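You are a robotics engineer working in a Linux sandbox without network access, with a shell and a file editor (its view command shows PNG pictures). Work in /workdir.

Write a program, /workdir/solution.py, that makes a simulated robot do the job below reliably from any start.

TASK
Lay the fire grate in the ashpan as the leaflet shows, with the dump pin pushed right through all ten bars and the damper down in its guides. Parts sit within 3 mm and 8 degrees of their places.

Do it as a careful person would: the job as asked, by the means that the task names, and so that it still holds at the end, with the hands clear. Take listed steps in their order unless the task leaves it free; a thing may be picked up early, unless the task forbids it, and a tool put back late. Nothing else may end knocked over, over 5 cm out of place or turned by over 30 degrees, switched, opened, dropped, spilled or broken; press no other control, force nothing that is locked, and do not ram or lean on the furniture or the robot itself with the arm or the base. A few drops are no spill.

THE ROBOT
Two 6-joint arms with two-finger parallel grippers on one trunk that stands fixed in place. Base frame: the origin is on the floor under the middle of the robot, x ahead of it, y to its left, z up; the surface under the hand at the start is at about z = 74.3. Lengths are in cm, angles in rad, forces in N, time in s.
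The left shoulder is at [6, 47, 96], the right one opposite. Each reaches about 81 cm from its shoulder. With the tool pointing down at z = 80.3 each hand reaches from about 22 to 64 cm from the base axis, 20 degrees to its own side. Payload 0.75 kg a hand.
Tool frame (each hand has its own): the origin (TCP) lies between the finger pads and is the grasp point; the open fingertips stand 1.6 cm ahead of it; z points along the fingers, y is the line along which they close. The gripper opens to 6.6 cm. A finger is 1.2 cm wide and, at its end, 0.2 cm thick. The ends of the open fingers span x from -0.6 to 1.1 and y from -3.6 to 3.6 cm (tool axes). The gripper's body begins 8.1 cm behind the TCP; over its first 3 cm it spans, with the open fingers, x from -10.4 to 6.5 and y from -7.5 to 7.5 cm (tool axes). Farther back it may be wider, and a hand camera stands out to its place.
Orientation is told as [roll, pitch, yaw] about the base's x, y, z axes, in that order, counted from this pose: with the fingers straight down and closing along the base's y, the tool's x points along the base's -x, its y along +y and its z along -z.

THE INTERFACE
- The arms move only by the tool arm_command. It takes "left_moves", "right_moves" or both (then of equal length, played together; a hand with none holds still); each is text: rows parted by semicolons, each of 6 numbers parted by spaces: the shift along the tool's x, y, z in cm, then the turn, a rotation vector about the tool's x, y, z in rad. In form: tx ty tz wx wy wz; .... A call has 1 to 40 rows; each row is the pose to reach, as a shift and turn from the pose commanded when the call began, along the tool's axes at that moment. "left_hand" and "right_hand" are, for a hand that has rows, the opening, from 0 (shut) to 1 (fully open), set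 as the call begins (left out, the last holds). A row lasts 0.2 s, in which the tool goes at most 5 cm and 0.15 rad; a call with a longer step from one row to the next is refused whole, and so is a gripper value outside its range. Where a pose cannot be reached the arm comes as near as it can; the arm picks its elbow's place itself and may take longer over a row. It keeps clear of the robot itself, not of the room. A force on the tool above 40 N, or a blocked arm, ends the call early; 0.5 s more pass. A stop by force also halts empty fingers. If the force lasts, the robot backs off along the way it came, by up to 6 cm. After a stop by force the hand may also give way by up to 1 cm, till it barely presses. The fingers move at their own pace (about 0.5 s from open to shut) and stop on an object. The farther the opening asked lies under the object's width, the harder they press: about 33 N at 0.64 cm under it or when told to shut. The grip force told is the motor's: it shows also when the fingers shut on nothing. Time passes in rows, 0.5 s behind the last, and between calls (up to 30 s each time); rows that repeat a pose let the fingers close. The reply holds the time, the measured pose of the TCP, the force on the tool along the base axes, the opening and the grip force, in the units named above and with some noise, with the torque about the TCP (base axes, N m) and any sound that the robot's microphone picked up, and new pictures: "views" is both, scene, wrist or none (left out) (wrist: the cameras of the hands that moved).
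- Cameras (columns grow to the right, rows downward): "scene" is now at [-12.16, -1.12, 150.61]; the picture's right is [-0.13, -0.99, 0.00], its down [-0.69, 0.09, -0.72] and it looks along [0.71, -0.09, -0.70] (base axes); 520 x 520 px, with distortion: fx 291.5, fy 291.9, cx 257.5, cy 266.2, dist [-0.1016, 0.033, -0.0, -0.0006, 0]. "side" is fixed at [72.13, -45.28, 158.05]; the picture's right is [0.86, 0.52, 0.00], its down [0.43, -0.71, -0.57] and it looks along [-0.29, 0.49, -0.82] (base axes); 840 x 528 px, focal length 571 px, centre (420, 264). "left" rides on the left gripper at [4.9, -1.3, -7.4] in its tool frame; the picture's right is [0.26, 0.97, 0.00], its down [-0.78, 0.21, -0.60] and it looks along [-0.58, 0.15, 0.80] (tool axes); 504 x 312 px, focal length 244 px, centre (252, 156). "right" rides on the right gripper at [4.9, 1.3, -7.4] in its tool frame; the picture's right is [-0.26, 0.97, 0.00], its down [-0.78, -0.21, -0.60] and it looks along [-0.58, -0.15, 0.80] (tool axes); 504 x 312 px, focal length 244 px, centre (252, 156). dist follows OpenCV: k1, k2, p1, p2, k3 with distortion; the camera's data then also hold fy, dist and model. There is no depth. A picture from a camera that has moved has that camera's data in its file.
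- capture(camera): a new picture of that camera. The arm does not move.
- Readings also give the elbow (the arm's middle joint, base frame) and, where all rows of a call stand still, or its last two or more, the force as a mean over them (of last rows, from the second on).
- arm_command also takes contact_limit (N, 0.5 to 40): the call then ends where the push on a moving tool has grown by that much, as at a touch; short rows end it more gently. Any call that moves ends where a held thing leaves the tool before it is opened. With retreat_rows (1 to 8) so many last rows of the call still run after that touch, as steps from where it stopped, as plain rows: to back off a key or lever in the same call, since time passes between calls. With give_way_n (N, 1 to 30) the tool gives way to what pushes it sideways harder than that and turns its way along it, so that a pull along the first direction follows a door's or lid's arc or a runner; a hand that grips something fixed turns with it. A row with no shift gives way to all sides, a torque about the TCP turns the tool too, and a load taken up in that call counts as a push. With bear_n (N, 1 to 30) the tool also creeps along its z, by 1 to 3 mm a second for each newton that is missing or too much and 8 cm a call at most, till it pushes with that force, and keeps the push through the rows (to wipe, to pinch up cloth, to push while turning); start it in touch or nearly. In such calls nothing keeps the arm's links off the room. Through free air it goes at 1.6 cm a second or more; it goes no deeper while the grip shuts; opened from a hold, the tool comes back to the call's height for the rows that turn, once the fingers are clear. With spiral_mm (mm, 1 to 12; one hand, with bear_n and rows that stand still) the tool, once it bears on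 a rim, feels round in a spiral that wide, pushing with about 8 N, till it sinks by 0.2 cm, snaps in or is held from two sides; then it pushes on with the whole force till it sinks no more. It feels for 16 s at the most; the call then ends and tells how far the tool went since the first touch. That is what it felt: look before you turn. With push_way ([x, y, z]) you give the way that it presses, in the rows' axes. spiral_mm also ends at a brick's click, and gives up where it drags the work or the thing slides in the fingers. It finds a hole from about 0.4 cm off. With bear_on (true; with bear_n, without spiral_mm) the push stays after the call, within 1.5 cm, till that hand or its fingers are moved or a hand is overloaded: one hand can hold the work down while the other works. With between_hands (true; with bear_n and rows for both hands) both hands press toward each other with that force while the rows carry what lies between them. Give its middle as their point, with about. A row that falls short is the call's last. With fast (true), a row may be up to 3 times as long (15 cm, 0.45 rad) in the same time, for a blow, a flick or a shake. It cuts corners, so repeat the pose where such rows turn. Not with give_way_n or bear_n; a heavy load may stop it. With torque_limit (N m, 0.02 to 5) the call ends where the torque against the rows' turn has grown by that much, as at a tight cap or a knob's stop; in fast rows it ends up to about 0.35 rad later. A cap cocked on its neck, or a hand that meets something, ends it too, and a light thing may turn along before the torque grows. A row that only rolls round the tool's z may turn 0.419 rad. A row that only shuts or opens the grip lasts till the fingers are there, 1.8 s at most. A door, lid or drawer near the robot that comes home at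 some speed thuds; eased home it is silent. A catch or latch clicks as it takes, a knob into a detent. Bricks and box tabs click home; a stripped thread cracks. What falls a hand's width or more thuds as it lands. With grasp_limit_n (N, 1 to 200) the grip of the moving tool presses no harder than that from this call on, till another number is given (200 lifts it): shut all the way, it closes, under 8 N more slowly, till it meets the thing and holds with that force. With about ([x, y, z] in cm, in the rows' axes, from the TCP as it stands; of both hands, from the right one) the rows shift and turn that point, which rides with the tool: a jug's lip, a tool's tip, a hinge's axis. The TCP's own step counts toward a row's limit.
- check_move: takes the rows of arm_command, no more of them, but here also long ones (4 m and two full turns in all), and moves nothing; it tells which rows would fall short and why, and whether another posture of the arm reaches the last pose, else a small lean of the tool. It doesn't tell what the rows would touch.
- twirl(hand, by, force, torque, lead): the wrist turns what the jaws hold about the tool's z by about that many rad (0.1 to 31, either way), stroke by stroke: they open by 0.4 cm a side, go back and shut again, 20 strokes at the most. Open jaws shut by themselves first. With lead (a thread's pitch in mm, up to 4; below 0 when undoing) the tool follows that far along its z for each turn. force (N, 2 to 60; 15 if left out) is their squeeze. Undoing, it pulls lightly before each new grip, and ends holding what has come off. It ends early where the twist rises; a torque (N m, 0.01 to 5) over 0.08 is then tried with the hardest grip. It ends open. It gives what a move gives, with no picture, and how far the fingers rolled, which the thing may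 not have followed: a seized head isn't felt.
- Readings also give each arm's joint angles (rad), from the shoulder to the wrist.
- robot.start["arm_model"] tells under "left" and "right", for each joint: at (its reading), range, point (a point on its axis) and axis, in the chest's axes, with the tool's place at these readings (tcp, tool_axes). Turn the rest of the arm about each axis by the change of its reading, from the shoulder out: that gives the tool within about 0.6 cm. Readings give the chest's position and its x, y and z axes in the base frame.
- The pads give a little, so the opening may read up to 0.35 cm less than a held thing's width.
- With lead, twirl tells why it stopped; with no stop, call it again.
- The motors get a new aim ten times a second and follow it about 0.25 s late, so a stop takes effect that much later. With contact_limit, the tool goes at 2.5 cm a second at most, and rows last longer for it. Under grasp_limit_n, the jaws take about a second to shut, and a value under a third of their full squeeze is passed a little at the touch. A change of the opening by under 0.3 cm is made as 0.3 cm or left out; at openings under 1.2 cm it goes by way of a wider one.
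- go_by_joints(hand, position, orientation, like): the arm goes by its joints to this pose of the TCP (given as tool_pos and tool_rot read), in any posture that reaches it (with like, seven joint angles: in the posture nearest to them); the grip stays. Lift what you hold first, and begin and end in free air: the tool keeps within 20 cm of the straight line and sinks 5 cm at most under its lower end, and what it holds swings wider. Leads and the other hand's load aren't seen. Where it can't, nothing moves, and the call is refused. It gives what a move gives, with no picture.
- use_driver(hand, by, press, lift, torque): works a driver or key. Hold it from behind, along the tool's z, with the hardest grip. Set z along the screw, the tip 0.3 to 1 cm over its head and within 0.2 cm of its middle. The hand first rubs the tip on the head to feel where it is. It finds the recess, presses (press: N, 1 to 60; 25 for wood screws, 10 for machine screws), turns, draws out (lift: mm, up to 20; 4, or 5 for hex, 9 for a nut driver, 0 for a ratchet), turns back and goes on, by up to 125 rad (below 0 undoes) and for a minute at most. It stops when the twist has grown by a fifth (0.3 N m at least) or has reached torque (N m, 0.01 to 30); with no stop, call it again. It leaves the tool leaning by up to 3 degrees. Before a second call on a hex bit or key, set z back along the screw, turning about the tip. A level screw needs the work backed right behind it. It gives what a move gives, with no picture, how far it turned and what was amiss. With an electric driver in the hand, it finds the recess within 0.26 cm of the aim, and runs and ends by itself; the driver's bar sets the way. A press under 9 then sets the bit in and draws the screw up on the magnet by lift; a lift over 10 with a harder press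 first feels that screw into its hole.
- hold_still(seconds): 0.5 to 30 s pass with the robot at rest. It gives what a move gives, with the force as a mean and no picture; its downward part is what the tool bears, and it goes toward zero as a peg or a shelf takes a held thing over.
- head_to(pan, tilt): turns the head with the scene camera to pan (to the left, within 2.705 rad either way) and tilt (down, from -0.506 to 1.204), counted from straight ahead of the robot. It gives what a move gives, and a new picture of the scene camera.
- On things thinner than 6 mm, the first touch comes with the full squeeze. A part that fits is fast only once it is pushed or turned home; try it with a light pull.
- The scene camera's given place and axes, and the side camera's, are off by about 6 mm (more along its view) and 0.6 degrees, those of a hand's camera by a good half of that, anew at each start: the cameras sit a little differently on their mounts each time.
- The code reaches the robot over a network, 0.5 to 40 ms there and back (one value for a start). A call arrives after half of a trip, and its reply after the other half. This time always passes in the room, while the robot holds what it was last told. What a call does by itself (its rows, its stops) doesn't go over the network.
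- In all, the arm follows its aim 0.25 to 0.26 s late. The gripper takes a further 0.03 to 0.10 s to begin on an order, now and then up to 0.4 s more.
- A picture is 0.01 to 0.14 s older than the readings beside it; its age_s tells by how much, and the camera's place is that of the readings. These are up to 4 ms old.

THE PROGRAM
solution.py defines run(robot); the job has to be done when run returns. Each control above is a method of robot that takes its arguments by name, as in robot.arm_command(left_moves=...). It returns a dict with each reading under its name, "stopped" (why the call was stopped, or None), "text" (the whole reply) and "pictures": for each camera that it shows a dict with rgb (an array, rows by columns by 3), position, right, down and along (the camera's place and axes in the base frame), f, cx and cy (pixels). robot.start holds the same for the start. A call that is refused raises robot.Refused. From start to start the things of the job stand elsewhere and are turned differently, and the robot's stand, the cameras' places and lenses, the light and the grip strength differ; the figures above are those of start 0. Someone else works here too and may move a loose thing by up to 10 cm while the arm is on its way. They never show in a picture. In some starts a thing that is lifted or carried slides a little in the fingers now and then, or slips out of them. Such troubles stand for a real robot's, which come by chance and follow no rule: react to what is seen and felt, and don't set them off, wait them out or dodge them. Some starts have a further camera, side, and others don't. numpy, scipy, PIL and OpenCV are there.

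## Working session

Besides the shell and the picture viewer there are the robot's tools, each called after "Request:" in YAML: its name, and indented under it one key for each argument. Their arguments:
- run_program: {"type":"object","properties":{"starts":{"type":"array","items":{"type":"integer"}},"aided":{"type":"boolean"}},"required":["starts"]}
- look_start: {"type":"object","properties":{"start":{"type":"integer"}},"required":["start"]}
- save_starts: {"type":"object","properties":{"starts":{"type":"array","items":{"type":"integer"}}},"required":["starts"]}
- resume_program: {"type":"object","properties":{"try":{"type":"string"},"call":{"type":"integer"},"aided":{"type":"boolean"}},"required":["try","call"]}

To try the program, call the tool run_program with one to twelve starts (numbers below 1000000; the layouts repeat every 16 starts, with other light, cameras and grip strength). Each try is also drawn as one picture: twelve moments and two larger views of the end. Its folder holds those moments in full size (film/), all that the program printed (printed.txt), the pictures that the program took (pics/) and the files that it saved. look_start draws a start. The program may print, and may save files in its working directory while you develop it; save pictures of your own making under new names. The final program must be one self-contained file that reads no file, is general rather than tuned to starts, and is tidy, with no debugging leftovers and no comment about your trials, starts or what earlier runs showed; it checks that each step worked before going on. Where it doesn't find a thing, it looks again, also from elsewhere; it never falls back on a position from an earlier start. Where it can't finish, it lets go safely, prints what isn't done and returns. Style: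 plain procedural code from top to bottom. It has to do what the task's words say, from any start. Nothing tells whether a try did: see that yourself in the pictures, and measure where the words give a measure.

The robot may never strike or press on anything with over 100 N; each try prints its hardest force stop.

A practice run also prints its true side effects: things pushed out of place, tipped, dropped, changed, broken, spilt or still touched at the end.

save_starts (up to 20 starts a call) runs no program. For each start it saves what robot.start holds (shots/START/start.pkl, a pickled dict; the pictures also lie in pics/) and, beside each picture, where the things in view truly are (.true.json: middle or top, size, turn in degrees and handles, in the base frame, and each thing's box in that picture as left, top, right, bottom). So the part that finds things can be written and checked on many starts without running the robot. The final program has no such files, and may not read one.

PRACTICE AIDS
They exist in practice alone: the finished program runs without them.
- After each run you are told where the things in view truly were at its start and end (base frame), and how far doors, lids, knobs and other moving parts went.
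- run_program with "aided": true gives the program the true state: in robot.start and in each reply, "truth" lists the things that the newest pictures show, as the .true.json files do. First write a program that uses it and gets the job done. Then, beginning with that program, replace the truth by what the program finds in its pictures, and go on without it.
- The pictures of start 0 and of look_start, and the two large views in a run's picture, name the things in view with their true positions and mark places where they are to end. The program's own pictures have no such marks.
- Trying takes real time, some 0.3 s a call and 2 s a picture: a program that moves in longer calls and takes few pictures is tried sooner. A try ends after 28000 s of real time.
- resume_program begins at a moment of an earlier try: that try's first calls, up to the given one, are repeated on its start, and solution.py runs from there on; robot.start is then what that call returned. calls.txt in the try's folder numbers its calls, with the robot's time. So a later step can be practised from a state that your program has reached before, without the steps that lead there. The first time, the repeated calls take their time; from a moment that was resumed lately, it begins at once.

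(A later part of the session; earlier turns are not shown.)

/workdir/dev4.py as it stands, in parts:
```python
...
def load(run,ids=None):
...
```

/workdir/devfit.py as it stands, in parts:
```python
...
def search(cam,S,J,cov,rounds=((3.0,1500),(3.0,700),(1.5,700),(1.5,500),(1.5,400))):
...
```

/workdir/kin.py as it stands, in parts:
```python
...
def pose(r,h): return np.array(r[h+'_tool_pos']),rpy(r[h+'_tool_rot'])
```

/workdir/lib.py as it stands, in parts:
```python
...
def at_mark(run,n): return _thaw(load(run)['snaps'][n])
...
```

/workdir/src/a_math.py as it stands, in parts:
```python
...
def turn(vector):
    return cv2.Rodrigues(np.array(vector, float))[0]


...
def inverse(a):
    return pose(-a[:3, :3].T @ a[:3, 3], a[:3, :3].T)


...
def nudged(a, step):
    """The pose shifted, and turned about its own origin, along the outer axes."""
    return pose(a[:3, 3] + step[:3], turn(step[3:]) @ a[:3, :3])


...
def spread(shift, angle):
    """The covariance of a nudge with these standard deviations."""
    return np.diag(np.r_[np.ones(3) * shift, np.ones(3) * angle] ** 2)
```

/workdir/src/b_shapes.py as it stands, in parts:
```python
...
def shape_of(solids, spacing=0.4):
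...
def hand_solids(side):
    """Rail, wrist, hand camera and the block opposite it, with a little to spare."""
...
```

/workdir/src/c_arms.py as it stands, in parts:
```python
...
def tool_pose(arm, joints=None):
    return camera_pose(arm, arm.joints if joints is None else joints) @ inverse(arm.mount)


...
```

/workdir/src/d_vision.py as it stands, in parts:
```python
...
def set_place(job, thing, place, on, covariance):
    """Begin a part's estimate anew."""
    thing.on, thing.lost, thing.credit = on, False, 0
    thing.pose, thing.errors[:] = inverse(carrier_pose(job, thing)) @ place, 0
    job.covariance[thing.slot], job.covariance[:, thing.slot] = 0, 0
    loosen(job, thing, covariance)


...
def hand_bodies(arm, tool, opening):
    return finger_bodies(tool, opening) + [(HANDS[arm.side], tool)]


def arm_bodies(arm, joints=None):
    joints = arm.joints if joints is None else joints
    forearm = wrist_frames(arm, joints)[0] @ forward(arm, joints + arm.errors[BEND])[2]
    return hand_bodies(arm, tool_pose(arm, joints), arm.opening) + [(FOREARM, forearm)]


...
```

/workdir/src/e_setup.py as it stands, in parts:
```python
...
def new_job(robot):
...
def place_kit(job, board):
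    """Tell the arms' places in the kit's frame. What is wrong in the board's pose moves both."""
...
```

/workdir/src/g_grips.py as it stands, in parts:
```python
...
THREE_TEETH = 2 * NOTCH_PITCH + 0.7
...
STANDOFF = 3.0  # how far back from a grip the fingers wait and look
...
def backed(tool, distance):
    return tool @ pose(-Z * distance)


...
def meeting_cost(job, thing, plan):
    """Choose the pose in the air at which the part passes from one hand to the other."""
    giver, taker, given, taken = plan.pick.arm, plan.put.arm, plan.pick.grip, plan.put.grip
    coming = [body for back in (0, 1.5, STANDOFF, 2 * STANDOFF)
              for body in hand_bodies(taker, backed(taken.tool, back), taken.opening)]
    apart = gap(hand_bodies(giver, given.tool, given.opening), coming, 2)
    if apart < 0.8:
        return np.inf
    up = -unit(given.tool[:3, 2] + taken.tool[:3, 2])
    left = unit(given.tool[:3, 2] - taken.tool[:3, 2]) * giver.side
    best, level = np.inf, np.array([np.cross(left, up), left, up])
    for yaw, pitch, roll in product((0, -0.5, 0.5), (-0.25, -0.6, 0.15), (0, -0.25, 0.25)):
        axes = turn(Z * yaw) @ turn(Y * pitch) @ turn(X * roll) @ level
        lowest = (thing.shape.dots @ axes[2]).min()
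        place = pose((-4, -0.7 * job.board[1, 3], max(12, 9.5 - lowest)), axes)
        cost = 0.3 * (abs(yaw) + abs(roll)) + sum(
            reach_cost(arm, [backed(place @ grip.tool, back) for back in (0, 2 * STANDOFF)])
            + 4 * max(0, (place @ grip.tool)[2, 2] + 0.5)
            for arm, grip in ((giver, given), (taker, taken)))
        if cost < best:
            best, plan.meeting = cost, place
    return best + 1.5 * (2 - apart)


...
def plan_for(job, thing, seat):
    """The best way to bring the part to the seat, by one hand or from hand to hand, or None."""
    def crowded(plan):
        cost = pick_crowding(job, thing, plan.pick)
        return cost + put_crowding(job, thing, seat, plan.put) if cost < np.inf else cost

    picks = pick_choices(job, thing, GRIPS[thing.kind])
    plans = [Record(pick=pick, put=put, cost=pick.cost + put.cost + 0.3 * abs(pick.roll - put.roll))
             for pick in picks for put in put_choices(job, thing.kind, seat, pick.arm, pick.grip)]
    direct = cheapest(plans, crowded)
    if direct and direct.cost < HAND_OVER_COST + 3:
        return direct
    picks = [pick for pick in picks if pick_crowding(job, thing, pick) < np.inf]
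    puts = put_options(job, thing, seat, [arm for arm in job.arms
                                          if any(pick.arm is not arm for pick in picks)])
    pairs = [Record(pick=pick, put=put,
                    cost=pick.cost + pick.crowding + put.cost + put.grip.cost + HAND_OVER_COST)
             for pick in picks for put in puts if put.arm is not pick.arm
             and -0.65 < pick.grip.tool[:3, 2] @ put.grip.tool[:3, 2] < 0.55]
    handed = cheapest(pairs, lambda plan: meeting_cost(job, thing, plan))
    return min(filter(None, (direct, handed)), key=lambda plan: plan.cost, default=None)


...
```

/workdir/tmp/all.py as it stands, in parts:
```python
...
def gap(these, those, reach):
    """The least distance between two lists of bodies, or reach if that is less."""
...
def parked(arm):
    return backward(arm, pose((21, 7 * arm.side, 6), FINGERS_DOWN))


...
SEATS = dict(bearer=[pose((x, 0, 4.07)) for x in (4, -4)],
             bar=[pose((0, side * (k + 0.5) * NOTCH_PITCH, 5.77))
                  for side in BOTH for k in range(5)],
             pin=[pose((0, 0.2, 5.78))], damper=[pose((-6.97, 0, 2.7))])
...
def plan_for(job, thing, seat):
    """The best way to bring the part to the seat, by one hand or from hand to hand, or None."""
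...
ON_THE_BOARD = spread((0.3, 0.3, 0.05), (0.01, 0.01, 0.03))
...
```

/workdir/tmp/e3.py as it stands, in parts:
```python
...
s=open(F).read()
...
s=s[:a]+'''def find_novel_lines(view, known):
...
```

```bash
cd /workdir && cat src/e_setup.py src/b_shapes.py src/a_math.py
```

```text
# ---------------------------------------------------------------- setting up

# Where the board's holders would keep each kind of part. The cameras check every one.
HOLDERS = dict(pan=[pose()], bearer=[pose((12.5, y, 1.9)) for y in (-13.5, 13.5)],
               bar=[pose((0, y, 1.2)) for y in BAR_HOLDERS], pin=[pose((-12.6, 13.5, 1.7))],
               damper=[pose((-11.55, -15, 2.2), turn(-0.035 * Y))])
BOARD_TOP = 75.5


def new_job(robot):
    job = Record(robot=robot, arms=[], things=[], dice=np.random.default_rng(0),
                 errors=np.zeros(138), covariance=np.zeros((138, 138)))
    for number, (name, side) in enumerate((("right", 1), ("left", -1))):
        model, slot = robot.start["arm_model"][name], slice(24 * number, 24 * number + 24)
        root = np.array(robot.start["chest position"]) + model["point"][1]
        job.arms.append(Record(name=name, side=side, root=root, slot=slot, errors=job.errors[slot],
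                               limits=np.array(model["range"], float)[JOINTS], halted=False))
        job.covariance[slot, slot] = block_diag(
            np.diag([0.012, 0.008, 0.008, 0.035, 0.025, 0.06]) ** 2, spread(0.5, 0.005),
            spread(0.15, 0.005), REST_SPREAD)
    take_readings(job, robot.start)
    for arm in job.arms:
        told = view_of(robot.start["pictures"][arm.name]).told
        arm.mount = inverse(pose(arm.root) @ forward(arm, arm.joints)[0]) @ told
    for kind, places in HOLDERS.items():
        for place in places:
            first = 48 + 6 * len(job.things)
            thing = Record(name=f"{kind} {len(job.things)}", kind=kind, shape=SHAPES[kind],
                           slot=slice(first, first + 6), errors=job.errors[first:first + 6],
                           shown=0, share=0, failures=0, missed=[], missing=False)
            job.things.append(thing)
            set_place(job, thing, place, None, spread(0.06, 0.006))
    job.pan = job.things[0]
    return job


def find_board(picture):
    """The board's pose in the base frame: where the most bare wood fills its outline."""
    xs, ys = np.arange(10, 100, 0.5), np.arange(-60, 60, 0.5)
    points = np.array([(x, y, BOARD_TOP) for x in xs for y in ys])
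    axes = np.array([picture["right"], picture["down"], picture["along"]])
    lens = np.array([[picture["f"], 0, picture["cx"] - 0.5],
                     [0, picture.get("fy", picture["f"]), picture["cy"] - 0.5], [0, 0, 1]])
    pixels = cv2.projectPoints((points - picture["position"]) @ axes.T, 0 * X, 0 * X, lens,
                               np.array(picture.get("dist", np.zeros(5)), float))[0]
    plan = cv2.remap(picture["rgb"], pixels.reshape(len(xs), len(ys), 2).astype(np.float32), None,
                     cv2.INTER_LINEAR).astype(np.float32) + 8
    red, green, blue = plan.transpose(2, 0, 1)
    wood = np.float32((red > 1.15 * blue) & (red < 2.2 * blue) & (green > 0.76 * red)
                      & (green < 1.02 * red) & (red > 70))
    best = (0, None)
    grid = np.stack(np.meshgrid(*[np.arange(-38, 38.1, 0.5)] * 2, indexing="ij"), 2)
    for yaw in np.arange(-0.6, 0.61, 0.02):
        outside = (np.abs(grid @ turn(Z * yaw)[:2, :2]) - (16, 27)).max(2)
        rim = np.float32(np.clip(-outside, -0.5, 0.5) * (np.abs(outside) < 3))
        score = cv2.filter2D(wood, -1, rim / rim.clip(0).sum(), borderType=cv2.BORDER_CONSTANT)
        row, column = np.unravel_index(score.argmax(), score.shape)
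        if score.max() > best[0]:
            best = score.max(), pose((xs[row], ys[column], BOARD_TOP), turn(Z * yaw))
    return best[1] if best[0] > 0.35 else None


def place_kit(job, board):
    """Tell the arms' places in the kit's frame. What is wrong in the board's pose moves both."""
    moves = np.zeros((len(job.errors), 6))
    for arm in job.arms:
        arm.shoulder = inverse(board) @ pose(arm.root)
        moves[arm.slot][SHOULDER] = twists(-arm.shoulder[:3, 3])
    job.covariance += moves @ np.diag([1.2, 1.0, 0.3, 0.002, 0.002, 0.015]) ** 2 @ moves.T
    job.board = board
    job.board_drift = moves @ np.diag([0.012, 0.012, 0, 0, 0, 0.0004]) ** 2 @ moves.T


# ---------------------------------------------------------------- shapes

# Rough colours of upward and of upright faces. They only tell which way an edge's contrast goes.
COLOURS = dict(
    board=((215, 185, 138), (130, 105, 70)), holder=((128, 104, 80), (76, 57, 38)),
    pan=((115, 124, 126), (60, 66, 65)), bar=((122, 120, 115), (66, 60, 53)),
    bearer=((215, 215, 205), (105, 96, 80)), pin=((200, 200, 192), (200, 200, 192)),
    brass=((195, 150, 55), (195, 150, 55)), red=((165, 48, 40), (98, 26, 24)),
    robot=((60, 62, 62), (60, 62, 62)), mat=((98, 100, 104), (98, 100, 104)),
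    table=((80, 118, 90), (80, 118, 90)), unknown=((115, 118, 115), (115, 118, 115)))
STUFF = {name: number for number, name in enumerate(COLOURS)}
PALETTE = np.array(list(COLOURS.values()), float)


def solid(points, stuff):
    """The convex hull of the points. An edge is its two ends and its two faces' normals."""
    hull = ConvexHull(np.array(points, float))
    corners = hull.points[hull.vertices]
    planes = hull.equations[np.unique(hull.equations.round(3) + 0.0, axis=0, return_index=True)[1]]
    on = np.abs(corners @ planes[:, :3].T + planes[:, 3]) < 2e-3
    edges = [(corners[i], corners[j], *planes[on[i] & on[j], :3][:2])
             for i in range(len(corners)) for j in range(i) if (on[i] & on[j]).sum() >= 2]
    return Record(corners=corners, planes=planes, edges=np.array(edges), stuff=STUFF[stuff])


def box(xs, ys, zs, stuff):
    return solid(list(product(xs, ys, zs)), stuff)


def plate_yz(xs, outline, stuff):
    return solid([(x, y, z) for x in xs for y, z in outline], stuff)


def plate_xz(ys, outline, stuff):
    return solid([(x, y, z) for y in ys for x, z in outline], stuff)


def mirrored(outline, middle=0.0):
    return [(middle + side * across, up) for side in BOTH for across, up in outline]


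def rod(axis, rings, stuff, through=(0, 0, 0)):
    round_it = [np.cos(a) * np.roll(axis, 1) + np.sin(a) * np.roll(axis, 2)
                for a in np.arange(12) * np.pi / 6]
    return solid([through + axis * along + radius * way
                  for along, radius in rings for way in round_it], stuff)


def shape_of(solids, spacing=0.4):
    def stacked(arrays):
        most = max(map(len, arrays))
        return np.array([np.vstack([a, np.repeat(a[:1], most - len(a), 0)]) for a in arrays])

    edges = np.vstack([s.edges for s in solids])
    corners = stacked([s.corners for s in solids])
    dots = np.vstack([np.linspace(a, b, 2 + int(np.linalg.norm(b - a) / spacing))
                      for a, b in edges[:, :2]])
    return Record(planes=stacked([s.planes for s in solids]), corners=corners, edges=edges,
                  low=corners.min(1), high=corners.max(1), dots=np.unique(dots.round(3), axis=0),
                  middle=(dots.max(0) + dots.min(0)) / 2, half=(dots.max(0) - dots.min(0)) / 2,
                  stuff=np.array([s.stuff for s in solids]))


NOTCH_PITCH = 1.66
BAR_HOLDERS = [side * (12.8 + 2.9 * k) for side in BOTH for k in range(5)]


def board_solids():
    solids = [box((-16, 16), (-27, 27), (-1.2, 0), "board")]
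    for end, side in product(BOTH, BOTH):
        solids += [box((3.52 * end, 4.48 * end), (y + 0.46 * side, y + 1.02 * side), (0, 0.76),
                       "holder") for y in BAR_HOLDERS]
        solids += [box((12.5 + 0.33 * side, 12.5 + 0.87 * side), (y + 5.24 * end, y + 6.76 * end),
                       (0, 1.08), "holder") for y in (-13.5, 13.5)]
        solids.append(box((-11.55 + 0.19 * side, -11.55 + 0.77 * side),
                          (-15 + 3.23 * end, -15 + 4.77 * end), (0, 1.6), "holder"))
        solids.append(box((-12.6 + 0.34 * side, -12.6 + 0.95 * side),
                          (12.75 + 5.68 * end, 12.75 + 6.82 * end), (0, 2), "holder"))
    return solids + [box((-12.94, -12.26), (y - 0.57, y + 0.57), (0, 1.45), "holder")
                     for y in (6.5, 19)]


def pan_solids():
    solids = [box((-6.75, 6.75), (-9, 9), (0, 0.5), "pan"),
              box((-7.5, -6.75), (-6.08, 6.08), (0, 0.5), "pan"),
              box((6.36, 6.75), (-8.6, 8.6), (0.5, 6.18), "pan"),
              box((-6.75, -6.36), (-8.6, 8.6), (4.05, 6.18), "pan")]
    for end in BOTH:
        wall = (8.6 * end, 9 * end)
        solids += [box((-6.75, -6.36), (5.3 * end, 8.6 * end), (0.5, 4.05), "pan"),
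                   box((-6.75, 6.75), wall, (0.5, 3.45), "pan"),
                   plate_xz(wall, mirrored([(3.64, 3.45), (3.64, 5.7), (3.46, 6.18)]), "pan"),
                   plate_xz(wall, mirrored([(1.4, 6.18), (1.4, 6.65), (1.05, 7)]), "pan"),
                   box((-7.5, -6.75), (6.08 * end, 6.6 * end), (0, 4.35), "pan"),
                   box((-7.5, -7.2), (5.42 * end, 6.08 * end), (0.5, 4), "pan")]
        corner = [(4.38, 3.45), (4.38, 5.7), (4.56, 6.18), (6.75, 6.18), (6.75, 3.45)]
        solids += [plate_xz(wall, [(side * x, z) for x, z in corner], "pan") for side in BOTH]
    return solids


def bearer_solids():
    faces = (-0.3, 0.3)
    tooth = [(0.35, 0.5), (0.35, 1.4), (0.14, 1.9)]
    return [plate_yz(faces, mirrored([(8.08, -1.9), (8.48, -1.18), (8.48, -0.6)]), "bearer"),
            box(faces, (-9.5, 9.5), (-0.6, 0.5), "bearer"),
            *[plate_yz(faces, mirrored(tooth, k * NOTCH_PITCH), "bearer") for k in range(-5, 6)]]


def bar_solids():
    return [solid([(x, side * (0.37 + z / 15), z) for side in BOTH
                   for x, z in mirrored([(5.68, -1.2), (6.2, -0.36), (6.2, 1.2)])], "bar")]


def pin_solids():
    return [rod(Y, [(-10.9, 0.6), (-10.7, 0.8), (-9.2, 0.8)], "brass"),
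            rod(Y, [(-9.2, 0.24), (9.3, 0.24), (10.9, 0.05)], "pin")]


def damper_solids():
    return [plate_yz((-0.15, 0.15), mirrored([(5.6, -2.2), (6, -1.7), (6, 2.2)]), "red"),
            rod(X, [(-0.7, 0.7), (-2.05, 0.7), (-2.25, 0.5)], "brass", 0.6 * Z),
            rod(X, [(-0.15, 0.35), (-0.7, 0.35)], "brass", 0.6 * Z)]


def finger_solids():
    """The finger on the tool's +y, shut."""
    def section(x, z):
        return [(x, 0.107 * (1.6 - z), z), (x, min(0.167 + 0.445 * (1.6 - z), 2.6), z)]

    wedge = [(x, 1.6 - d) for d in (0, 5.47, 6.9) for x in (0.78 + 0.2 * d, -0.22 - 0.369 * d)]
    root = [(1.8, -3.48), (2.58, -4.45), (2.73, -5.05), (2.1, -6.05), (2.1, -8), (-2, -8),
            (-2.75, -5.3)]
    return [solid([p for x, z in outline for p in section(x, z)], "robot")
            for outline in (wedge, root)]


def hand_solids(side):
    """Rail, wrist, hand camera and the block opposite it, with a little to spare."""
    return [box((-2.7, 2.9), (-7.9, 7.9), (-10.9, -7.8), "robot"),
            box((-3.6, 3.6), (-3.6, 3.6), (-23, -10.9), "robot"),
            plate_xz((0.2 * side, 2.4 * side), [(2.9, -9.2), (2.9, -8.0), (5.4, -7.45), (6.8, -8.2),
                                                (5.8, -9.6)], "robot"),
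            plate_xz((-2.5, 2.5), [(-3.6, -11.5), (-9.4, -9.9), (-10.8, -10.8), (-10.8, -12.6),
                                   (-7.4, -14.9), (-3.6, -13.8)], "robot")]


SHAPES = dict(board=shape_of(board_solids()), pan=shape_of(pan_solids()),
              bearer=shape_of(bearer_solids()), bar=shape_of(bar_solids()),
              pin=shape_of(pin_solids()), damper=shape_of(damper_solids()))
GROUND = shape_of([box((-17.5, 22), (-28, 28), (-1.5, -1.21), "mat"),
                   box((-19.5, 24), (-31, 31), (-4, -1.5), "table")], 1.0)
# Room that is left to what stands round the board, and to the robot's own stand.
SURROUNDINGS = shape_of([
    box((-15, 24), (30.3, 60), (-2, 6), "unknown"),
    box((-15, 24), (-60, -29.5), (-2, 2), "unknown"),
    plate_xz((-60, 60), [(24.5, -2), (36, 26), (45, 26), (45, -2)], "unknown")], 2.0)
STAND = shape_of([box((-20, 18), (-62, 62), (60, 83), "robot")], 2.0)
FINGERS = {side: shape_of([solid(s.corners * (1, side, 1), "robot") for s in finger_solids()])
           for side in BOTH}
HANDS = {side: shape_of(hand_solids(side), 1.0) for side in BOTH}
FOREARM = shape_of([box((-3.5, 3.5), (-3.5, 3.5), (-30, 2), "robot")], 2.0)
TIP = np.array([0.28, 0, 1.6])  # the middle of the fingertips in the tool's frame


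"""Lay the fire grate: two bearers, ten bars, the dump pin and the damper.

Every part has a model of convex solids. The hand cameras fit the models' edges to their
pictures, and one Kalman filter keeps the parts' places and the arms' errors. Places are told
in the kit's frame: from the middle of the board's top, x away from the robot, y left, z up.
"""
from itertools import product
from types import SimpleNamespace as Record

import cv2
import numpy as np
from scipy.linalg import block_diag
from scipy.spatial import ConvexHull
from scipy.spatial.transform import Rotation

# ---------------------------------------------------------------- poses (4 x 4, cm and rad)

X, Y, Z = np.eye(3)
BOTH = (-1, 1)


def turn(vector):
    return cv2.Rodrigues(np.array(vector, float))[0]


def turn_of(matrix):
    return Rotation.from_matrix(matrix).as_rotvec()


def pose(place=(0, 0, 0), axes=np.eye(3)):
    result = np.eye(4)
    result[:3, :3], result[:3, 3] = axes, place
    return result


def turned(vector):
    return pose(axes=turn(vector))


def inverse(a):
    return pose(-a[:3, :3].T @ a[:3, 3], a[:3, :3].T)


def apply(a, points):
    return np.asarray(points, float) @ a[:3, :3].T + a[:3, 3]


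def nudged(a, step):
    """The pose shifted, and turned about its own origin, along the outer axes."""
    return pose(a[:3, 3] + step[:3], turn(step[3:]) @ a[:3, :3])


def between(a, b):
    """The step that nudges pose a to pose b."""
    return np.r_[b[:3, 3] - a[:3, 3], turn_of(b[:3, :3] @ a[:3, :3].T)]


def raised(a, height):
    return pose(Z * height) @ a


def unit(v):
    return v / np.maximum(np.linalg.norm(v, axis=-1, keepdims=True), 1e-9)


def twists(point, axes=np.eye(3)):
    """What shifts along these axes, and turns about them through the point, do at the origin."""
    return np.block([[axes, np.cross(point, axes.T).T], [np.zeros((3, 3)), axes]])


def spread(shift, angle):
    """The covariance of a nudge with these standard deviations."""
    return np.diag(np.r_[np.ones(3) * shift, np.ones(3) * angle] ** 2)
```

```bash
cd /workdir && cp -r src tmp/src_048 && python - <<'E'
import re
p='src/g_grips.py'; s=open(p).read()
old='''    coming = [body for back in (0, 1.5, STANDOFF, 2 * STANDOFF)
              for body in hand_bodies(taker, backed(taken.tool, back), taken.opening)]
    apart = gap(hand_bodies(giver, given.tool, given.opening), coming, 2)
    if apart < 0.8:
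'''
new='''    going, coming = ([hand_bodies(arm, backed(grip.tool, back), grip.opening)
                      for back in (0, 1.5, STANDOFF, 2 * STANDOFF)]
                     for arm, grip in ((giver, given), (taker, taken)))
    apart = min(gap(going[0], sum(coming, []), 2), gap(coming[0], sum(going, []), 2))
    if apart < 0.8:
'''
assert old in s; s=s.replace(old,new)
old='''             for pick in picks for put in puts if put.arm is not pick.arm
             and -0.65 < pick.grip.tool[:3, 2] @ put.grip.tool[:3, 2] < 0.55]
'''
new='''             for pick in picks for put in puts if put.arm is not pick.arm
             and put.grip.width != THREE_TEETH
             and -0.65 < pick.grip.tool[:3, 2] @ put.grip.tool[:3, 2] < 0.55]
'''
assert old in s; s=s.replace(old,new)
open(p,'w').write(s)
E
ls shots/0; cat lib.py | head -60; cat shots/0/pics/*scene.true.json 2>/dev/null | head -c 900; ls shots/0/pics
```

```text
pics
start.pkl
# dev: load the sources as one namespace
import glob,pickle,sys,time
_src=''.join(open(f).read() for f in sorted(glob.glob('/workdir/src/*.py')))
open('/workdir/tmp/all.py','w').write(_src)
exec(compile(_src,'/workdir/tmp/all.py','exec'))
np.set_printoptions(precision=3,suppress=True,linewidth=200)
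BOARD={0:(46,0),1:(46,0),2:(46,-5),3:(51,-5),4:(56,5),5:(46,0),6:(46,-5),7:(46,5),8:(46,-5),9:(46,0),10:(46,-5),11:(51,-5),12:(46,5),13:(46,0),14:(46,0),15:(46,5)}
def overlay(view,scale=2):
    im=cv2.resize(view.rgb[...,::-1],None,fx=scale,fy=scale,interpolation=cv2.INTER_CUBIC)
    if hasattr(view,'marks'):
        for p,m in zip(view.marks.pixels,view.met):
            cv2.circle(im,tuple(int(round(v)) for v in ((p+0.5)*scale-0.5)*4),5,(0,255,0) if m else (0,0,255),-1,cv2.LINE_AA,2)
    return np.ascontiguousarray(im[::-1,::-1])
def sheet(ims,path,cols=2):
    ims=list(ims)
    while len(ims)%cols: ims.append(ims[0]*0)
    cv2.imwrite(path,np.vstack([np.hstack(ims[i:i+cols]) for i in range(0,len(ims),cols)]))
_t=open('/workdir/devtail.py').read(); exec(_t[_t.index('def _freeze'):_t.index('def _stack')])
_C={}
def load(run):
    if run not in _C: _C.clear(); _C[run]=pickle.load(open(f'/workdir/runs/{run}/log.pkl','rb'))
    return _C[run]
def picture(run,n):
    p=list(load(run)['log'][n]['r']['pictures'].values())[0]; return dict(p,rgb=cv2.imdecode(p['rgb'],1))
def restore(run,i):
    V=load(run)['views'][i]; job=_thaw(V['state']); arm=[a for a in job.arms if a.name==V['arm']][0]
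    view=view_of(picture(run,V['n'])); view.arm,view.joints,view.opening,view.taken=arm,arm.joints,arm.opening,False
    return job,view
def at_mark(run,n): return _thaw(load(run)['snaps'][n])
def scores(job): return ' '.join('%s%s:%d/%d'%('!' if t.share<SEEN else '',t.name.split()[1],t.share*100,t.shown) for t in job.things if t.shown>=20)
def restore_all(run,ids):
    job=_thaw(load(run)['views'][ids[0]]['state']); views=[]
    for i in ids:
        V=load(run)['views'][i]; arm=[a for a in job.arms if a.name==V['arm']][0]
        view=view_of(picture(run,V['n'])); view.arm,view.joints,view.opening,view.taken=arm,arm.joints,arm.opening,False; views.append(view)
    return job,views
def truth_off(run,n,t,p):
    D=load(run)
    if D['kit'] is None: return None
    T=D['log'][n]['r'].get('truth',[])+D['log'][n-1]['r'].get('truth',[])
    name={'bar':'fire bar','bearer':'notched bearer','pin':'dump pin','damper':'damper','pan':'ashpan'}[t.kind]
    c=apply(p,t.shape.middle if t.kind in('pan','damper') else np.zeros(3))
    C=[np.array(x['centre'])-D['kit']-c for x in T if x['name']==name]
    return min(C,key=np.linalg.norm).round(2) if C and D['kit'] is not None else None
_say = lambda *a: None
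{"time_s": 0.0, "things": [{"name": "notched bearer", "centre": [58.5, 13.5, 77.4], "size": [19.0, 0.6, 3.8], "yaw": -90.0, "tilt": 0, "foot_top_z": [75.5, 79.3], "box": [159, 273, 215, 287]}, {"name": "notched bearer", "centre": [58.5, -13.5, 77.4], "size": [19.0, 0.6, 3.8], "yaw": -90.0, "tilt": 0, "foot_top_z": [75.5, 79.3], "box": [238, 265, 292, 278]}, {"name": "fire bar", "centre": [46.0, 12.8, 76.7], "size": [0.9, 12.4, 2.4], "yaw": -90.0, "tilt": 0, "foot_top_z": [75.5, 77.9], "box": [185, 293, 191, 328]}, {"name": "fire bar", "centre": [46.0, 15.7, 76.7], "size": [0.9, 12.4, 2.4], "yaw": -90.0, "tilt": 0, "foot_top_z": [75.5, 77.9], "box": [176, 294, 182, 328]}, {"name": "fire bar", "centre": [46.0, 18.6, 76.7], "size": [0.9, 12.4, 2.4], "yaw": -90.0, "tilt": 0, "foot_top_z": [75.5, 77.9], "box": [166, 295, 173, 329]}, {"name": "fire bar", "centre": [46.0, 21.5, 76.7], "size": [000_left.json
000_left.png
000_left.true.json
000_right.json
000_right.png
000_right.true.json
000_scene.json
000_scene.png
000_scene.true.json
000_side.json
000_side.png
000_side.true.json
```

```bash
cd /workdir && cat > tmp/h1.py <<'E'
import sys; sys.path.insert(0,'/workdir')
import glob,pickle,time
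src=sys.argv[1]
exec(''.join(open(f).read() for f in sorted(glob.glob(src+'/*.py'))))
np.set_printoptions(precision=2,suppress=True,linewidth=200)
start=pickle.load(open('/workdir/shots/0/start.pkl','rb'))
for b in [(46,0),(46,-5),(51,-5),(56,5),(46,5)]:
    job=new_job(Record(start=start)); place_kit(job,pose((b[0],b[1],75.5)))
    for arm in job.arms: arm.joints=parked(arm)
    k={}
    for t in job.things[1:-1]:
        i=k.get(t.kind,0); k[t.kind]=i+1
        set_place(job,t,SEATS[t.kind][i],job.pan,spread(0.05,0.01))
    d=job.things[-1]
    def show(tag,plan):
        if not plan: print(b,tag,None); return
        print(b,tag,plan.pick.arm.name,'->',plan.put.arm.name,round(plan.cost,2),plan.pick.grip.width,plan.put.grip.width,plan.pick.grip.tool[:3,2],plan.put.grip.tool[:3,2],flush=True)
    show('damper',plan_for(job,d,SEATS['damper'][0]))
    # a bearer lying flat
    job=new_job(Record(start=start)); place_kit(job,pose((b[0],b[1],75.5)))
    for arm in job.arms: arm.joints=parked(arm)
    t=job.things[2]
    for x,y,s in ((9.5,0,1),(9.5,0,-1),(-11,0,1),(-11,0,-1)):
        set_place(job,t,pose((x,y,0.3),turn(Y*s*np.pi/2)),None,ON_THE_BOARD)
        show('flat %s %s %s'%(x,y,s),plan_for(job,t,SEATS['bearer'][0]))
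E
(python tmp/h1.py tmp/src_048 > tmp/h_old.txt 2>&1 &) ; python tmp/h1.py src > tmp/h_new.txt 2>&1; sleep 10; cat tmp/h_old.txt; echo; cat tmp/h_new.txt
```

```text
(46, 0) damper right -> right 0.3 1.4 1.4 [ 0.26  0.   -0.97] [ 0.26  0.   -0.97]
(46, 0) flat 9.5 0 1 None
(46, 0) flat 9.5 0 -1 None
(46, 0) flat -11 0 1 None
(46, 0) flat -11 0 -1 None
(46, -5) damper right -> right 0.29 1.4 1.4 [ 0.26  0.   -0.97] [ 0.26  0.   -0.97]
(46, -5) flat 9.5 0 1 None
(46, -5) flat 9.5 0 -1 None
(46, -5) flat -11 0 1 None
(46, -5) flat -11 0 -1 None
(51, -5) damper right -> right 0.25 1.4 1.4 [ 0.26  0.   -0.97] [ 0.26  0.   -0.97]
(51, -5) flat 9.5 0 1 None
(51, -5) flat 9.5 0 -1 None
(51, -5) flat -11 0 1 None
(51, -5) flat -11 0 -1 None
(56, 5) damper left -> left 0.52 1.4 1.4 [ 0.26 -0.48 -0.84] [ 0.26 -0.48 -0.84]
(56, 5) flat 9.5 0 1 None
(56, 5) flat 9.5 0 -1 None
(56, 5) flat -11 0 1 None
(56, 5) flat -11 0 -1 None
(46, 5) damper left -> left 0.34 1.4 1.4 [ 0.26 -0.25 -0.93] [ 0.26 -0.25 -0.93]
(46, 5) flat 9.5 0 1 None
(46, 5) flat 9.5 0 -1 None
(46, 5) flat -11 0 1 None
(46, 5) flat -11 0 -1 None

(46, 0) damper right -> right 0.3 1.4 1.4 [ 0.26  0.   -0.97] [ 0.26  0.   -0.97]
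(46, 0) flat 9.5 0 1 None
(46, 0) flat 9.5 0 -1 None
(46, 0) flat -11 0 1 None
(46, 0) flat -11 0 -1 None
(46, -5) damper right -> right 0.29 1.4 1.4 [ 0.26  0.   -0.97] [ 0.26  0.   -0.97]
(46, -5) flat 9.5 0 1 None
(46, -5) flat 9.5 0 -1 None
(46, -5) flat -11 0 1 None
(46, -5) flat -11 0 -1 None
(51, -5) damper right -> right 0.25 1.4 1.4 [ 0.26  0.   -0.97] [ 0.26  0.   -0.97]
(51, -5) flat 9.5 0 1 None
(51, -5) flat 9.5 0 -1 None
(51, -5) flat -11 0 1 None
(51, -5) flat -11 0 -1 None
(56, 5) damper left -> left 0.52 1.4 1.4 [ 0.26 -0.48 -0.84] [ 0.26 -0.48 -0.84]
(56, 5) flat 9.5 0 1 None
(56, 5) flat 9.5 0 -1 None
(56, 5) flat -11 0 1 None
(56, 5) flat -11 0 -1 None
(46, 5) damper left -> left 0.34 1.4 1.4 [ 0.26 -0.25 -0.93] [ 0.26 -0.25 -0.93]
(46, 5) flat 9.5 0 1 None
(46, 5) flat 9.5 0 -1 None
(46, 5) flat -11 0 1 None
(46, 5) flat -11 0 -1 None
```

```bash
cd /workdir && cat cov2.py; echo ----; cat cov.py; echo ---; grep -h "hand_over" runs/042_*/printed.txt runs/039_*/printed.txt runs/038_*/printed.txt | head -40; grep -H "MARK lay damper" runs/042_*/trace.txt | cut -c1-200; grep -h "FIT damper" runs/042_*/trace.txt | cut -c1-220
```

```text
exec(open('cov.py').read().split('for run in')[0])
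for run in sys.argv[1:]:
    job=first(run); rng=np.random.default_rng(1); out=[]; bad=[]
    while len(out)<22:
        t=job.things[1+len(out)%2]; side=np.sign(place_of(job,t)[1,3])
        x=rng.choice([rng.uniform(8.3,10),rng.uniform(14.8,16.2)],p=[0.6,0.4]); y=side*rng.uniform(4,17); yaw=rng.normal(0,0.12); a=rng.choice([-1,1])
        place=pose((x,y,0.3),turn(Z*yaw)@turn(Y*a*np.pi/2))
        if gap([(t.shape,raised(place,0.05))],obstacles(job,t),0.3)<0: continue
        v=verdict(job,t,place); out.append(v.split()[0])
        if v[0]=='-' or v.startswith('push'): bad.append('(%.1f %.1f %d %+d %s)'%(x,y,np.degrees(yaw),a,v))
    print(run,job.board[:2,3],{k:out.count(k) for k in set(out)},*bad,flush=True)
----
from lib import *
def first(run):
    D=load(run); L=[l for l in open(f'runs/{run}/trace.txt') if 'MARK lay' in l][0]
    return at_mark(run,int(L.split()[0]))
def verdict(job,thing,place):
    old=place_of(job,thing); set_place(job,thing,place,None,ON_THE_BOARD); thing.lost=False
    g=gap([(thing.shape,place)],obstacles(job,thing),0.3)
    r='-'
    p=best_pick(job,thing)
    if p: r='pick %.0f'%p.cost
    else:
        S=slides_of(job,thing); p=drag_for(job,thing,S)
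        if p: r="drag %.0f"%p.cost
        p=None if p else push_for(job,thing,S)
        if p: r='push %.0f'%p.cost
    set_place(job,thing,old,None,ON_THE_BOARD)
    return r+(' (%.1f)'%g if g<-0.15 else '')
for run in sys.argv[1:]:
    job=first(run); print(run,job.board[:3,3])
    for t in job.things[1:3]:
        y=place_of(job,t)[1,3]; out=[]
        for name,x,z,a in (('front',9.7,0.3,-np.pi/2),('frontfar',8.8,0.3,-np.pi/2),('frontlean',10.6,0.9,-1.25),('on holder',12.5,1.4,np.pi/2),('backlean',14.4,0.9,1.25),('back',15.3,0.3,np.pi/2),('back rev',15.3,0.3,-np.pi/2),('mat',18.1,-0.9,np.pi/2),('matlean',17.2,-0.35,1.9)):
            out.append(name+': '+verdict(job,t,pose((x,y,z),turn(Y*a))))
        print('  bearer',round(y),' | '.join(out),flush=True)
    for side in BOTH:
        t=max(job.things[3:13],key=lambda t:side*place_of(job,t)[1,3]); out=[]
        for name,x,y,z,a in (('edge',0,26.4,0.6,1.9),('lean',0,28.3,-0.57,1.93),('lean rev',0,28.3,-0.57,-1.2),('flat',0,28.6,-0.85,1.57),('flat+3',3,28.6,-0.85,1.57),('out',0,29.2,-1.0,1.57)):
            out.append(name+': '+verdict(job,t,pose((x,y*side,z),turn(-X*a*side))))
        print('  bar',side,' | '.join(out),flush=True)
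    t=[t for t in job.things if t.kind=='pin'][0]; out=[]
    for x,z in ((-10.5,0.5),(-11.3,0.5),(-13.9,0.5),(-15,0.5),(-16.8,-0.7),(-18.5,-1.0)):
        out.append('%s: '%x+verdict(job,t,pose((x,13.5,z),turn(-X*0.035))))
    print('  pin',' | '.join(out),flush=True)
    t=[t for t in job.things if t.kind=='damper'][0]; out=[]
    for name,x,z,a in (('knob up front',-14.6,0.15,np.pi/2),('knob up back',-8.6,0.15,np.pi/2),('knob down front',-14.5,1.3,-np.pi/2+0.7),('knob down back',-8.8,1.3,-np.pi/2+0.7),('knob down rev',-14.5,1.7,-np.pi/2-0.95),('mat up',-18.3,-1.05,np.pi/2)):
        pl=pose((x,-15,z),turn(Y*a)); pl[2,3]+= (0 if x>-17 else -1.2)-apply(pl,t.shape.dots)[:,2].min()
        out.append(name+': '+verdict(job,t,pl))
    print('  damper',' | '.join(out),flush=True)
---
429 445 hand_over damper 14 True
425 444 hand_over damper 14 True
430 446 hand_over damper 14 True
366 382 hand_over bar 12 True
138 155 hand_over bar 3 True
494 509 hand_over damper 14 True
432 449 hand_over damper 14 True
432 449 hand_over bar 12 True
408 426 hand_over damper 14 True
423 445 hand_over damper 14 True
374 394 hand_over bar 7 True
494 508 hand_over damper 14 True
422 439 hand_over damper 14 True
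443 462 hand_over damper 14 True
420 436 hand_over damper 14 True
425 442 hand_over damper 14 True
454 473 hand_over damper 14 True
489 503 hand_over damper 14 True
426 443 hand_over damper 14 True
runs/042_start76/trace.txt:399 MARK lay damper 14 seat [-7.   0.   2.7] right -> left cost 13.3 cpu 200
runs/042_start76/trace.txt:420 MARK lay damper 14 seat [-7.   0.   2.7] right -> left cost 8.9 cpu 238
runs/042_start77/trace.txt:372 MARK lay damper 14 seat [-7.   0.   2.7] right -> right cost 0.3 cpu 164
runs/042_start78/trace.txt:431 MARK lay damper 14 seat [-7.   0.   2.7] right -> right cost 0.3 cpu 192
runs/042_start79/trace.txt:458 MARK lay damper 14 seat [-7.   0.   2.7] left -> left cost 0.3 cpu 225
runs/042_start80/trace.txt:402 MARK lay damper 14 seat [-7.   0.   2.7] right -> right cost 1.9 cpu 193
runs/042_start81/trace.txt:417 MARK lay damper 14 seat [-7.   0.   2.7] right -> left cost 8.5 cpu 202
runs/042_start82/trace.txt:419 MARK lay damper 14 seat [-7.   0.   2.7] right -> left cost 8.3 cpu 196
runs/042_start83/trace.txt:477 MARK lay damper 14 seat [-7.   0.   2.7] right -> right cost 0.9 cpu 280
runs/042_start84/trace.txt:483 MARK lay damper 14 seat [-7.   0.   2.7] left -> right cost 11.2 cpu 318
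runs/042_start85/trace.txt:417 MARK lay damper 14 seat [-7.   0.   2.7] right -> right cost 1.8 cpu 191
runs/042_start86/trace.txt:423 MARK lay damper 14 seat [-7.   0.   2.7] right -> left cost 8.5 cpu 214
runs/042_start99/trace.txt:539 MARK lay damper 14 seat [-7.   0.   2.7] right -> right cost 0.9 cpu 337
35 FIT damper 14 [28, 31, 33, 35] [-11.6 -15.    2. ] 198 358 -0.17 [-13.202  -8.528   1.542  -1.138  -0.1    -2.772] 
43 FIT damper 14 [28, 31, 33, 35, 38, 41, 43] [-13.2  -8.5   1.5] 405 747 -0.13 [-13.21   -8.53    1.559  -1.147  -0.097  -2.769] 
420 FIT damper 14 [412, 415, 417, 420] [-13.3  -8.5   2. ] 107 492 -0.02 [-16.315  -8.507   0.869   0.569  -0.024   3.006] 
420 FIT damper 14 [412, 415, 417, 420] [-16.3  -8.5   0.9] 113 481 -0.03 [-16.313  -8.504   0.862   0.566  -0.024   3.007] 
35 FIT damper 14 [28, 31, 33, 35] [-11.6 -15.    2. ] 116 409 -0.03 [-11.429  -7.69    2.245   0.005  -0.027  -0.041] 
43 FIT damper 14 [28, 31, 33, 35, 38, 41, 43] [-11.4  -7.7   2.2] 340 914 -0.02 [-11.438  -7.698   2.247  -0.005  -0.028  -0.041] 
36 FIT damper 14 [29, 32, 34, 36] [-11.6 -15.    2. ] 114 328 -0.08 [-13.83  -10.256   2.105   0.253  -0.087   2.468] 
43 FIT damper 14 [29, 32, 34, 36, 38, 41, 43] [-13.8 -10.3   2.1] 257 846 -0.05 [-13.872 -10.274   2.159   0.272  -0.086   2.465] 
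36 FIT damper 14 [29, 32, 34, 36] [-11.6 -15.    2. ] 112 465 -0.11 [-16.11  -11.34    0.859  -0.587  -0.037  -3.039] 
43 FIT damper 14 [29, 32, 34, 36, 39, 41, 43] [-16.1 -11.3   0.9] 254 1020 -0.04 [-16.135 -11.339   0.909  -0.587  -0.032  -3.039] 
34 FIT damper 14 [28, 30, 32, 34] [-11.6 -15.    2. ] 125 292 0.11 [-18.98  -14.437   0.8     0.442  -2.17    1.346] 
42 FIT damper 14 [28, 30, 32, 34, 37, 40, 42] [-19.  -14.4   0.8] 300 624 0.1 [-18.976 -14.441   0.794   0.446  -2.178   1.347] 
45 FIT damper 14 [38, 41, 43, 45] [-11.6 -15.    2. ] 182 406 -0.05 [-13.906  -9.918   2.167   0.285  -0.069   2.588] 
53 FIT damper 14 [38, 41, 43, 45, 48, 51, 53] [-13.9  -9.9   2.2] 369 939 -0.02 [-13.922  -9.911   2.192   0.289  -0.072   2.588] 
37 FIT damper 14 [29, 32, 34, 37] [-11.6 -15.    2. ] 122 289 -0.09 [-18.263  -7.926   0.537  -0.057  -1.254  -0.405] 
45 FIT damper 14 [29, 32, 34, 37, 40, 43, 45] [-18.3  -7.9   0.5] 318 797 -0.08 [-18.265  -7.92    0.524  -0.063  -1.27   -0.408] 
36 FIT damper 14 [29, 32, 34, 36] [-11.6 -15.    2. ] 198 493 0.01 [-14.233 -12.523   2.167  -0.422  -0.026  -2.986] 
44 FIT damper 14 [29, 32, 34, 36, 39, 42, 44] [-14.2 -12.5   2.2] 335 1001 0.02 [-14.246 -12.523   2.193  -0.425  -0.031  -2.989] 
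36 FIT damper 14 [29, 32, 34, 36] [-11.6 -15.    2. ] 167 417 -0.02 [-16.162 -10.576   1.295  -0.804  -0.486  -2.546] 
44 FIT damper 14 [29, 32, 34, 36, 39, 42, 44] [-16.2 -10.6   1.3] 362 899 -0.03 [-16.166 -10.592   1.307  -0.788  -0.477  -2.549] 
52 FIT damper 14 [45, 48, 50, 52] [-11.6 -15.    2. ] 124 388 -0.06 [-13.889  -9.941   2.147   0.277  -0.07    2.59 ] 
60 FIT damper 14 [45, 48, 50, 52, 55, 58, 60] [-13.9  -9.9   2.1] 300 935 -0.02 [-13.905  -9.924   2.185   0.29   -0.074   2.586] 
```

```bash
cd /workdir && cat > tmp/h1.py <<'E'
import sys; sys.path.insert(0,'/workdir')
import glob,pickle,time,re
src=sys.argv[1]
exec(''.join(open(f).read() for f in sorted(glob.glob(src+'/*.py'))))
np.set_printoptions(precision=2,suppress=True,linewidth=200)
BOARD={0:(46,0),1:(46,0),2:(46,-5),3:(51,-5),4:(56,5),5:(46,0),6:(46,-5),7:(46,5),8:(46,-5),9:(46,0),10:(46,-5),11:(51,-5),12:(46,5),13:(46,0),14:(46,0),15:(46,5)}
start=pickle.load(open('/workdir/shots/0/start.pkl','rb'))
for f in sorted(glob.glob('runs/042_*/trace.txt')+glob.glob('runs/039_*/trace.txt')+glob.glob('runs/038_*/trace.txt')):
    n=int(re.search(r'start(\d+)',f).group(1)); b=BOARD[n%16]
    L=[l for l in open(f) if 'FIT damper' in l and not l.rstrip().endswith('None')]
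    if not L: continue
    v=np.array(re.findall(r'\[([^\]]*)\]',L[-1])[2].split(),float)
    job=new_job(Record(start=start)); place_kit(job,pose((b[0],b[1],75.5)))
    for arm in job.arms: arm.joints=parked(arm)
    k={}
    for t in job.things[1:-1]:
        i=k.get(t.kind,0); k[t.kind]=i+1
        set_place(job,t,SEATS[t.kind][i],job.pan,spread(0.05,0.01))
    d=job.things[-1]; set_place(job,d,nudged(np.eye(4),v),None,ON_THE_BOARD)
    plan=plan_for(job,d,SEATS['damper'][0])
    if not plan: print(n,None); continue
    print(n,plan.pick.arm.name,'->',plan.put.arm.name,round(plan.cost,2),plan.pick.grip.width,plan.put.grip.width,plan.pick.grip.tool[:3,2],plan.put.grip.tool[:3,2],flush=True)
E
(python tmp/h1.py tmp/src_048 > tmp/h_old.txt 2>&1 &) ; python tmp/h1.py src > tmp/h_new.txt 2>&1; sleep 10; cat tmp/h_new.txt; echo; diff tmp/h_old.txt tmp/h_new.txt
```

```text
48 right -> right 1.58 1.4 1.4 [ 0.5  -0.22 -0.84] [ 0.5  -0.22 -0.84]
53 right -> right 1.71 1.4 1.4 [ 0.  0. -1.] [ 0.  0. -1.]
55 right -> left 8.01 0.3 1.4 [ 0.   -0.5  -0.87] [ 0.5   0.43 -0.75]
57 right -> left 10.36 4.4 1.4 [-0.94  0.34  0.  ] [ 0.26 -0.48 -0.84]
59 right -> left 11.67 0.3 1.4 [ 0.    0.62 -0.79] [ 0.26 -0.48 -0.84]
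60 right -> left 10.5 0.3 1.4 [ 0.   -0.5  -0.87] [ 0.71  0.35 -0.61]
63 left -> left 0.27 1.4 1.4 [ 0.26  0.   -0.97] [ 0.26  0.   -0.97]
64 right -> right 1.64 1.4 1.4 [ 0.5  -0.22 -0.84] [ 0.5  -0.22 -0.84]
65 right -> right 4.03 1.4 1.4 [ 0.  0. -1.] [ 0.  0. -1.]
66 right -> left 8.44 4.4 1.4 [-0.62  0.79  0.  ] [ 0.85  0.14 -0.51]
67 right -> right 0.99 1.4 1.4 [ 0.26 -0.25 -0.93] [ 0.26 -0.25 -0.93]
68 left -> right 11.32 0.3 1.4 [ 0.   -0.79 -0.62] [ 0.26  0.48 -0.84]
69 right -> right 1.69 1.4 1.4 [ 0.  0. -1.] [ 0.  0. -1.]
70 right -> left 9.25 0.3 1.4 [ 0.   -0.79 -0.62] [ 0.85 -0.14 -0.51]
71 right -> left 8.02 0.3 1.4 [ 0.   -0.5  -0.87] [ 0.5   0.43 -0.75]
73 right -> left 10.31 4.4 1.4 [-0.94  0.34  0.  ] [ 0.26 -0.48 -0.84]
75 right -> left 11.67 0.3 1.4 [ 0.    0.62 -0.79] [ 0.26 -0.48 -0.84]
76 right -> left 7.92 0.3 1.4 [ 0.   -0.5  -0.87] [ 0.5   0.43 -0.75]
79 left -> left 0.27 1.4 1.4 [ 0.26  0.   -0.97] [ 0.26  0.   -0.97]
80 right -> right 1.68 1.4 1.4 [ 0.5  -0.22 -0.84] [ 0.5  -0.22 -0.84]
81 right -> left 8.5 0.3 1.4 [ 0.   -0.62 -0.79] [ 0.85 -0.14 -0.51]
82 right -> left 8.44 4.4 1.4 [-0.62  0.79  0.  ] [ 0.85  0.14 -0.51]
83 right -> right 0.99 1.4 1.4 [ 0.26 -0.25 -0.93] [ 0.26 -0.25 -0.93]
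84 left -> right 11.3 0.3 1.4 [ 0.   -0.79 -0.62] [ 0.26  0.48 -0.84]
85 right -> right 1.66 1.4 1.4 [ 0.  0. -1.] [ 0.  0. -1.]
86 right -> left 9.14 0.3 1.4 [ 0.   -0.79 -0.62] [ 0.85 -0.14 -0.51]
99 right -> right 0.99 1.4 1.4 [ 0.26 -0.25 -0.93] [ 0.26 -0.25 -0.93]
```

```bash
cd /workdir; wc -l tmp/h_old.txt tmp/h_new.txt; diff tmp/h_old.txt tmp/h_new.txt && echo same; diff -ru tmp/src_048 src; md5sum solution.py
```

```text
  27 tmp/h_old.txt
  27 tmp/h_new.txt
  54 total
same
diff -ru tmp/src_048/g_grips.py src/g_grips.py
--- tmp/src_048/g_grips.py	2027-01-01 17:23:23.024033760 +0000
+++ src/g_grips.py	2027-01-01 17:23:23.051749879 +0000
@@ -256,9 +256,10 @@
 def meeting_cost(job, thing, plan):
     """Choose the pose in the air at which the part passes from one hand to the other."""
     giver, taker, given, taken = plan.pick.arm, plan.put.arm, plan.pick.grip, plan.put.grip
-    coming = [body for back in (0, 1.5, STANDOFF, 2 * STANDOFF)
-              for body in hand_bodies(taker, backed(taken.tool, back), taken.opening)]
-    apart = gap(hand_bodies(giver, given.tool, given.opening), coming, 2)
+    going, coming = ([hand_bodies(arm, backed(grip.tool, back), grip.opening)
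+                      for back in (0, 1.5, STANDOFF, 2 * STANDOFF)]
+                     for arm, grip in ((giver, given), (taker, taken)))
+    apart = min(gap(going[0], sum(coming, []), 2), gap(coming[0], sum(going, []), 2))
     if apart < 0.8:
         return np.inf
     up = -unit(given.tool[:3, 2] + taken.tool[:3, 2])
@@ -316,6 +317,7 @@
     pairs = [Record(pick=pick, put=put,
                     cost=pick.cost + pick.crowding + put.cost + put.grip.cost + HAND_OVER_COST)
              for pick in picks for put in puts if put.arm is not pick.arm
+             and put.grip.width != THREE_TEETH
              and -0.65 < pick.grip.tool[:3, 2] @ put.grip.tool[:3, 2] < 0.55]
     handed = cheapest(pairs, lambda plan: meeting_cost(job, thing, plan))
     return min(filter(None, (direct, handed)), key=lambda plan: plan.cost, default=None)
b7b944ff91adb214ad886c9a175cbaa1  solution.py
```

```bash
cd /workdir && sed -n '/^def finger_bodies/,/^def [a-z_]*(.*):$/p;' src/*.py | head -30; grep -n "def hand_bodies" -A14 src/*.py | head -50; cat > tmp/h2.py <<'E'
import sys; sys.path.insert(0,'/workdir')
from lib import *
job=at_mark('046_start91',173)
R,L=job.arms
print(R.opening,L.opening,tool_pose(R),tool_pose(L))
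names=['f-','f+','hand','fore']
A=arm_bodies(R);B=arm_bodies(L)
print(len(A))
for i,a in enumerate(A):
    print(i,[round(gap([a],[b],5),2) for b in B])
rel=inverse(tool_pose(R))@tool_pose(L)
print('L in R',rel); print('R in L',inverse(rel))
for nm,(P,Q,q) in dict(R=(R,L,0),L=(L,R,1)).items():
    for k,s in enumerate(hand_solids(P.side)):
        print(nm,k,[round(gap([(shape_of([s],0.5),tool_pose(P))],[b],5),2) for b in arm_bodies(Q)])
E
python tmp/h2.py
```

```text
def finger_bodies(tool, opening):
    return [(FINGERS[side], tool @ pose(Y * side * opening / 2)) for side in BOTH]


def hand_bodies(arm, tool, opening):
src/d_vision.py:294:def hand_bodies(arm, tool, opening):
src/d_vision.py-295-    return finger_bodies(tool, opening) + [(HANDS[arm.side], tool)]
src/d_vision.py-296-
src/d_vision.py-297-
src/d_vision.py-298-def arm_bodies(arm, joints=None):
src/d_vision.py-299-    joints = arm.joints if joints is None else joints
src/d_vision.py-300-    forearm = wrist_frames(arm, joints)[0] @ forward(arm, joints + arm.errors[BEND])[2]
src/d_vision.py-301-    return hand_bodies(arm, tool_pose(arm, joints), arm.opening) + [(FOREARM, forearm)]
src/d_vision.py-302-
src/d_vision.py-303-
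src/d_vision.py-304-def other(job, arm):
src/d_vision.py-305-    return job.arms[arm is job.arms[0]]
src/d_vision.py-306-
src/d_vision.py-307-
src/d_vision.py-308-def scene_bodies(job, arm, things):
0.37 4.62 [[-0.236  0.961  0.144 -9.141]
 [ 0.577  0.02   0.816  3.014]
 [ 0.782  0.276 -0.559 13.991]
 [ 0.     0.     0.     1.   ]] [[ 0.21   0.972  0.106 -6.922]
 [ 0.581 -0.037 -0.813  4.743]
 [-0.786  0.232 -0.573 15.769]
 [ 0.     0.     0.     1.   ]]
4
0 [np.float64(0.06), np.float64(5.0), np.float64(5.0), 5]
1 [np.float64(0.01), np.float64(2.53), np.float64(5.0), 5]
2 [np.float64(5.0), np.float64(5.0), np.float64(5.0), 5]
3 [5, 5, 5, 5]
L in R [[-0.329 -0.069 -0.942  1.863]
 [-0.003  0.997 -0.072  2.657]
 [ 0.944 -0.021 -0.328  0.735]
 [ 0.     0.     0.     1.   ]]
R in L [[-0.329 -0.003  0.944 -0.073]
 [-0.069  0.997 -0.021 -2.506]
 [-0.942 -0.072 -0.328  2.188]
 [ 0.     0.     0.     1.   ]]
R 0 [np.float64(5.0), np.float64(5.0), 5, 5]
R 1 [5, 5, 5, 5]
R 2 [np.float64(5.0), np.float64(5.0), np.float64(5.0), 5]
R 3 [5, 5, 5, 5]
L 0 [np.float64(5.0), np.float64(5.0), 5, 5]
L 1 [5, 5, 5, 5]
L 2 [5, 5, 5, 5]
L 3 [np.float64(5.0), np.float64(5.0), 5, 5]
```

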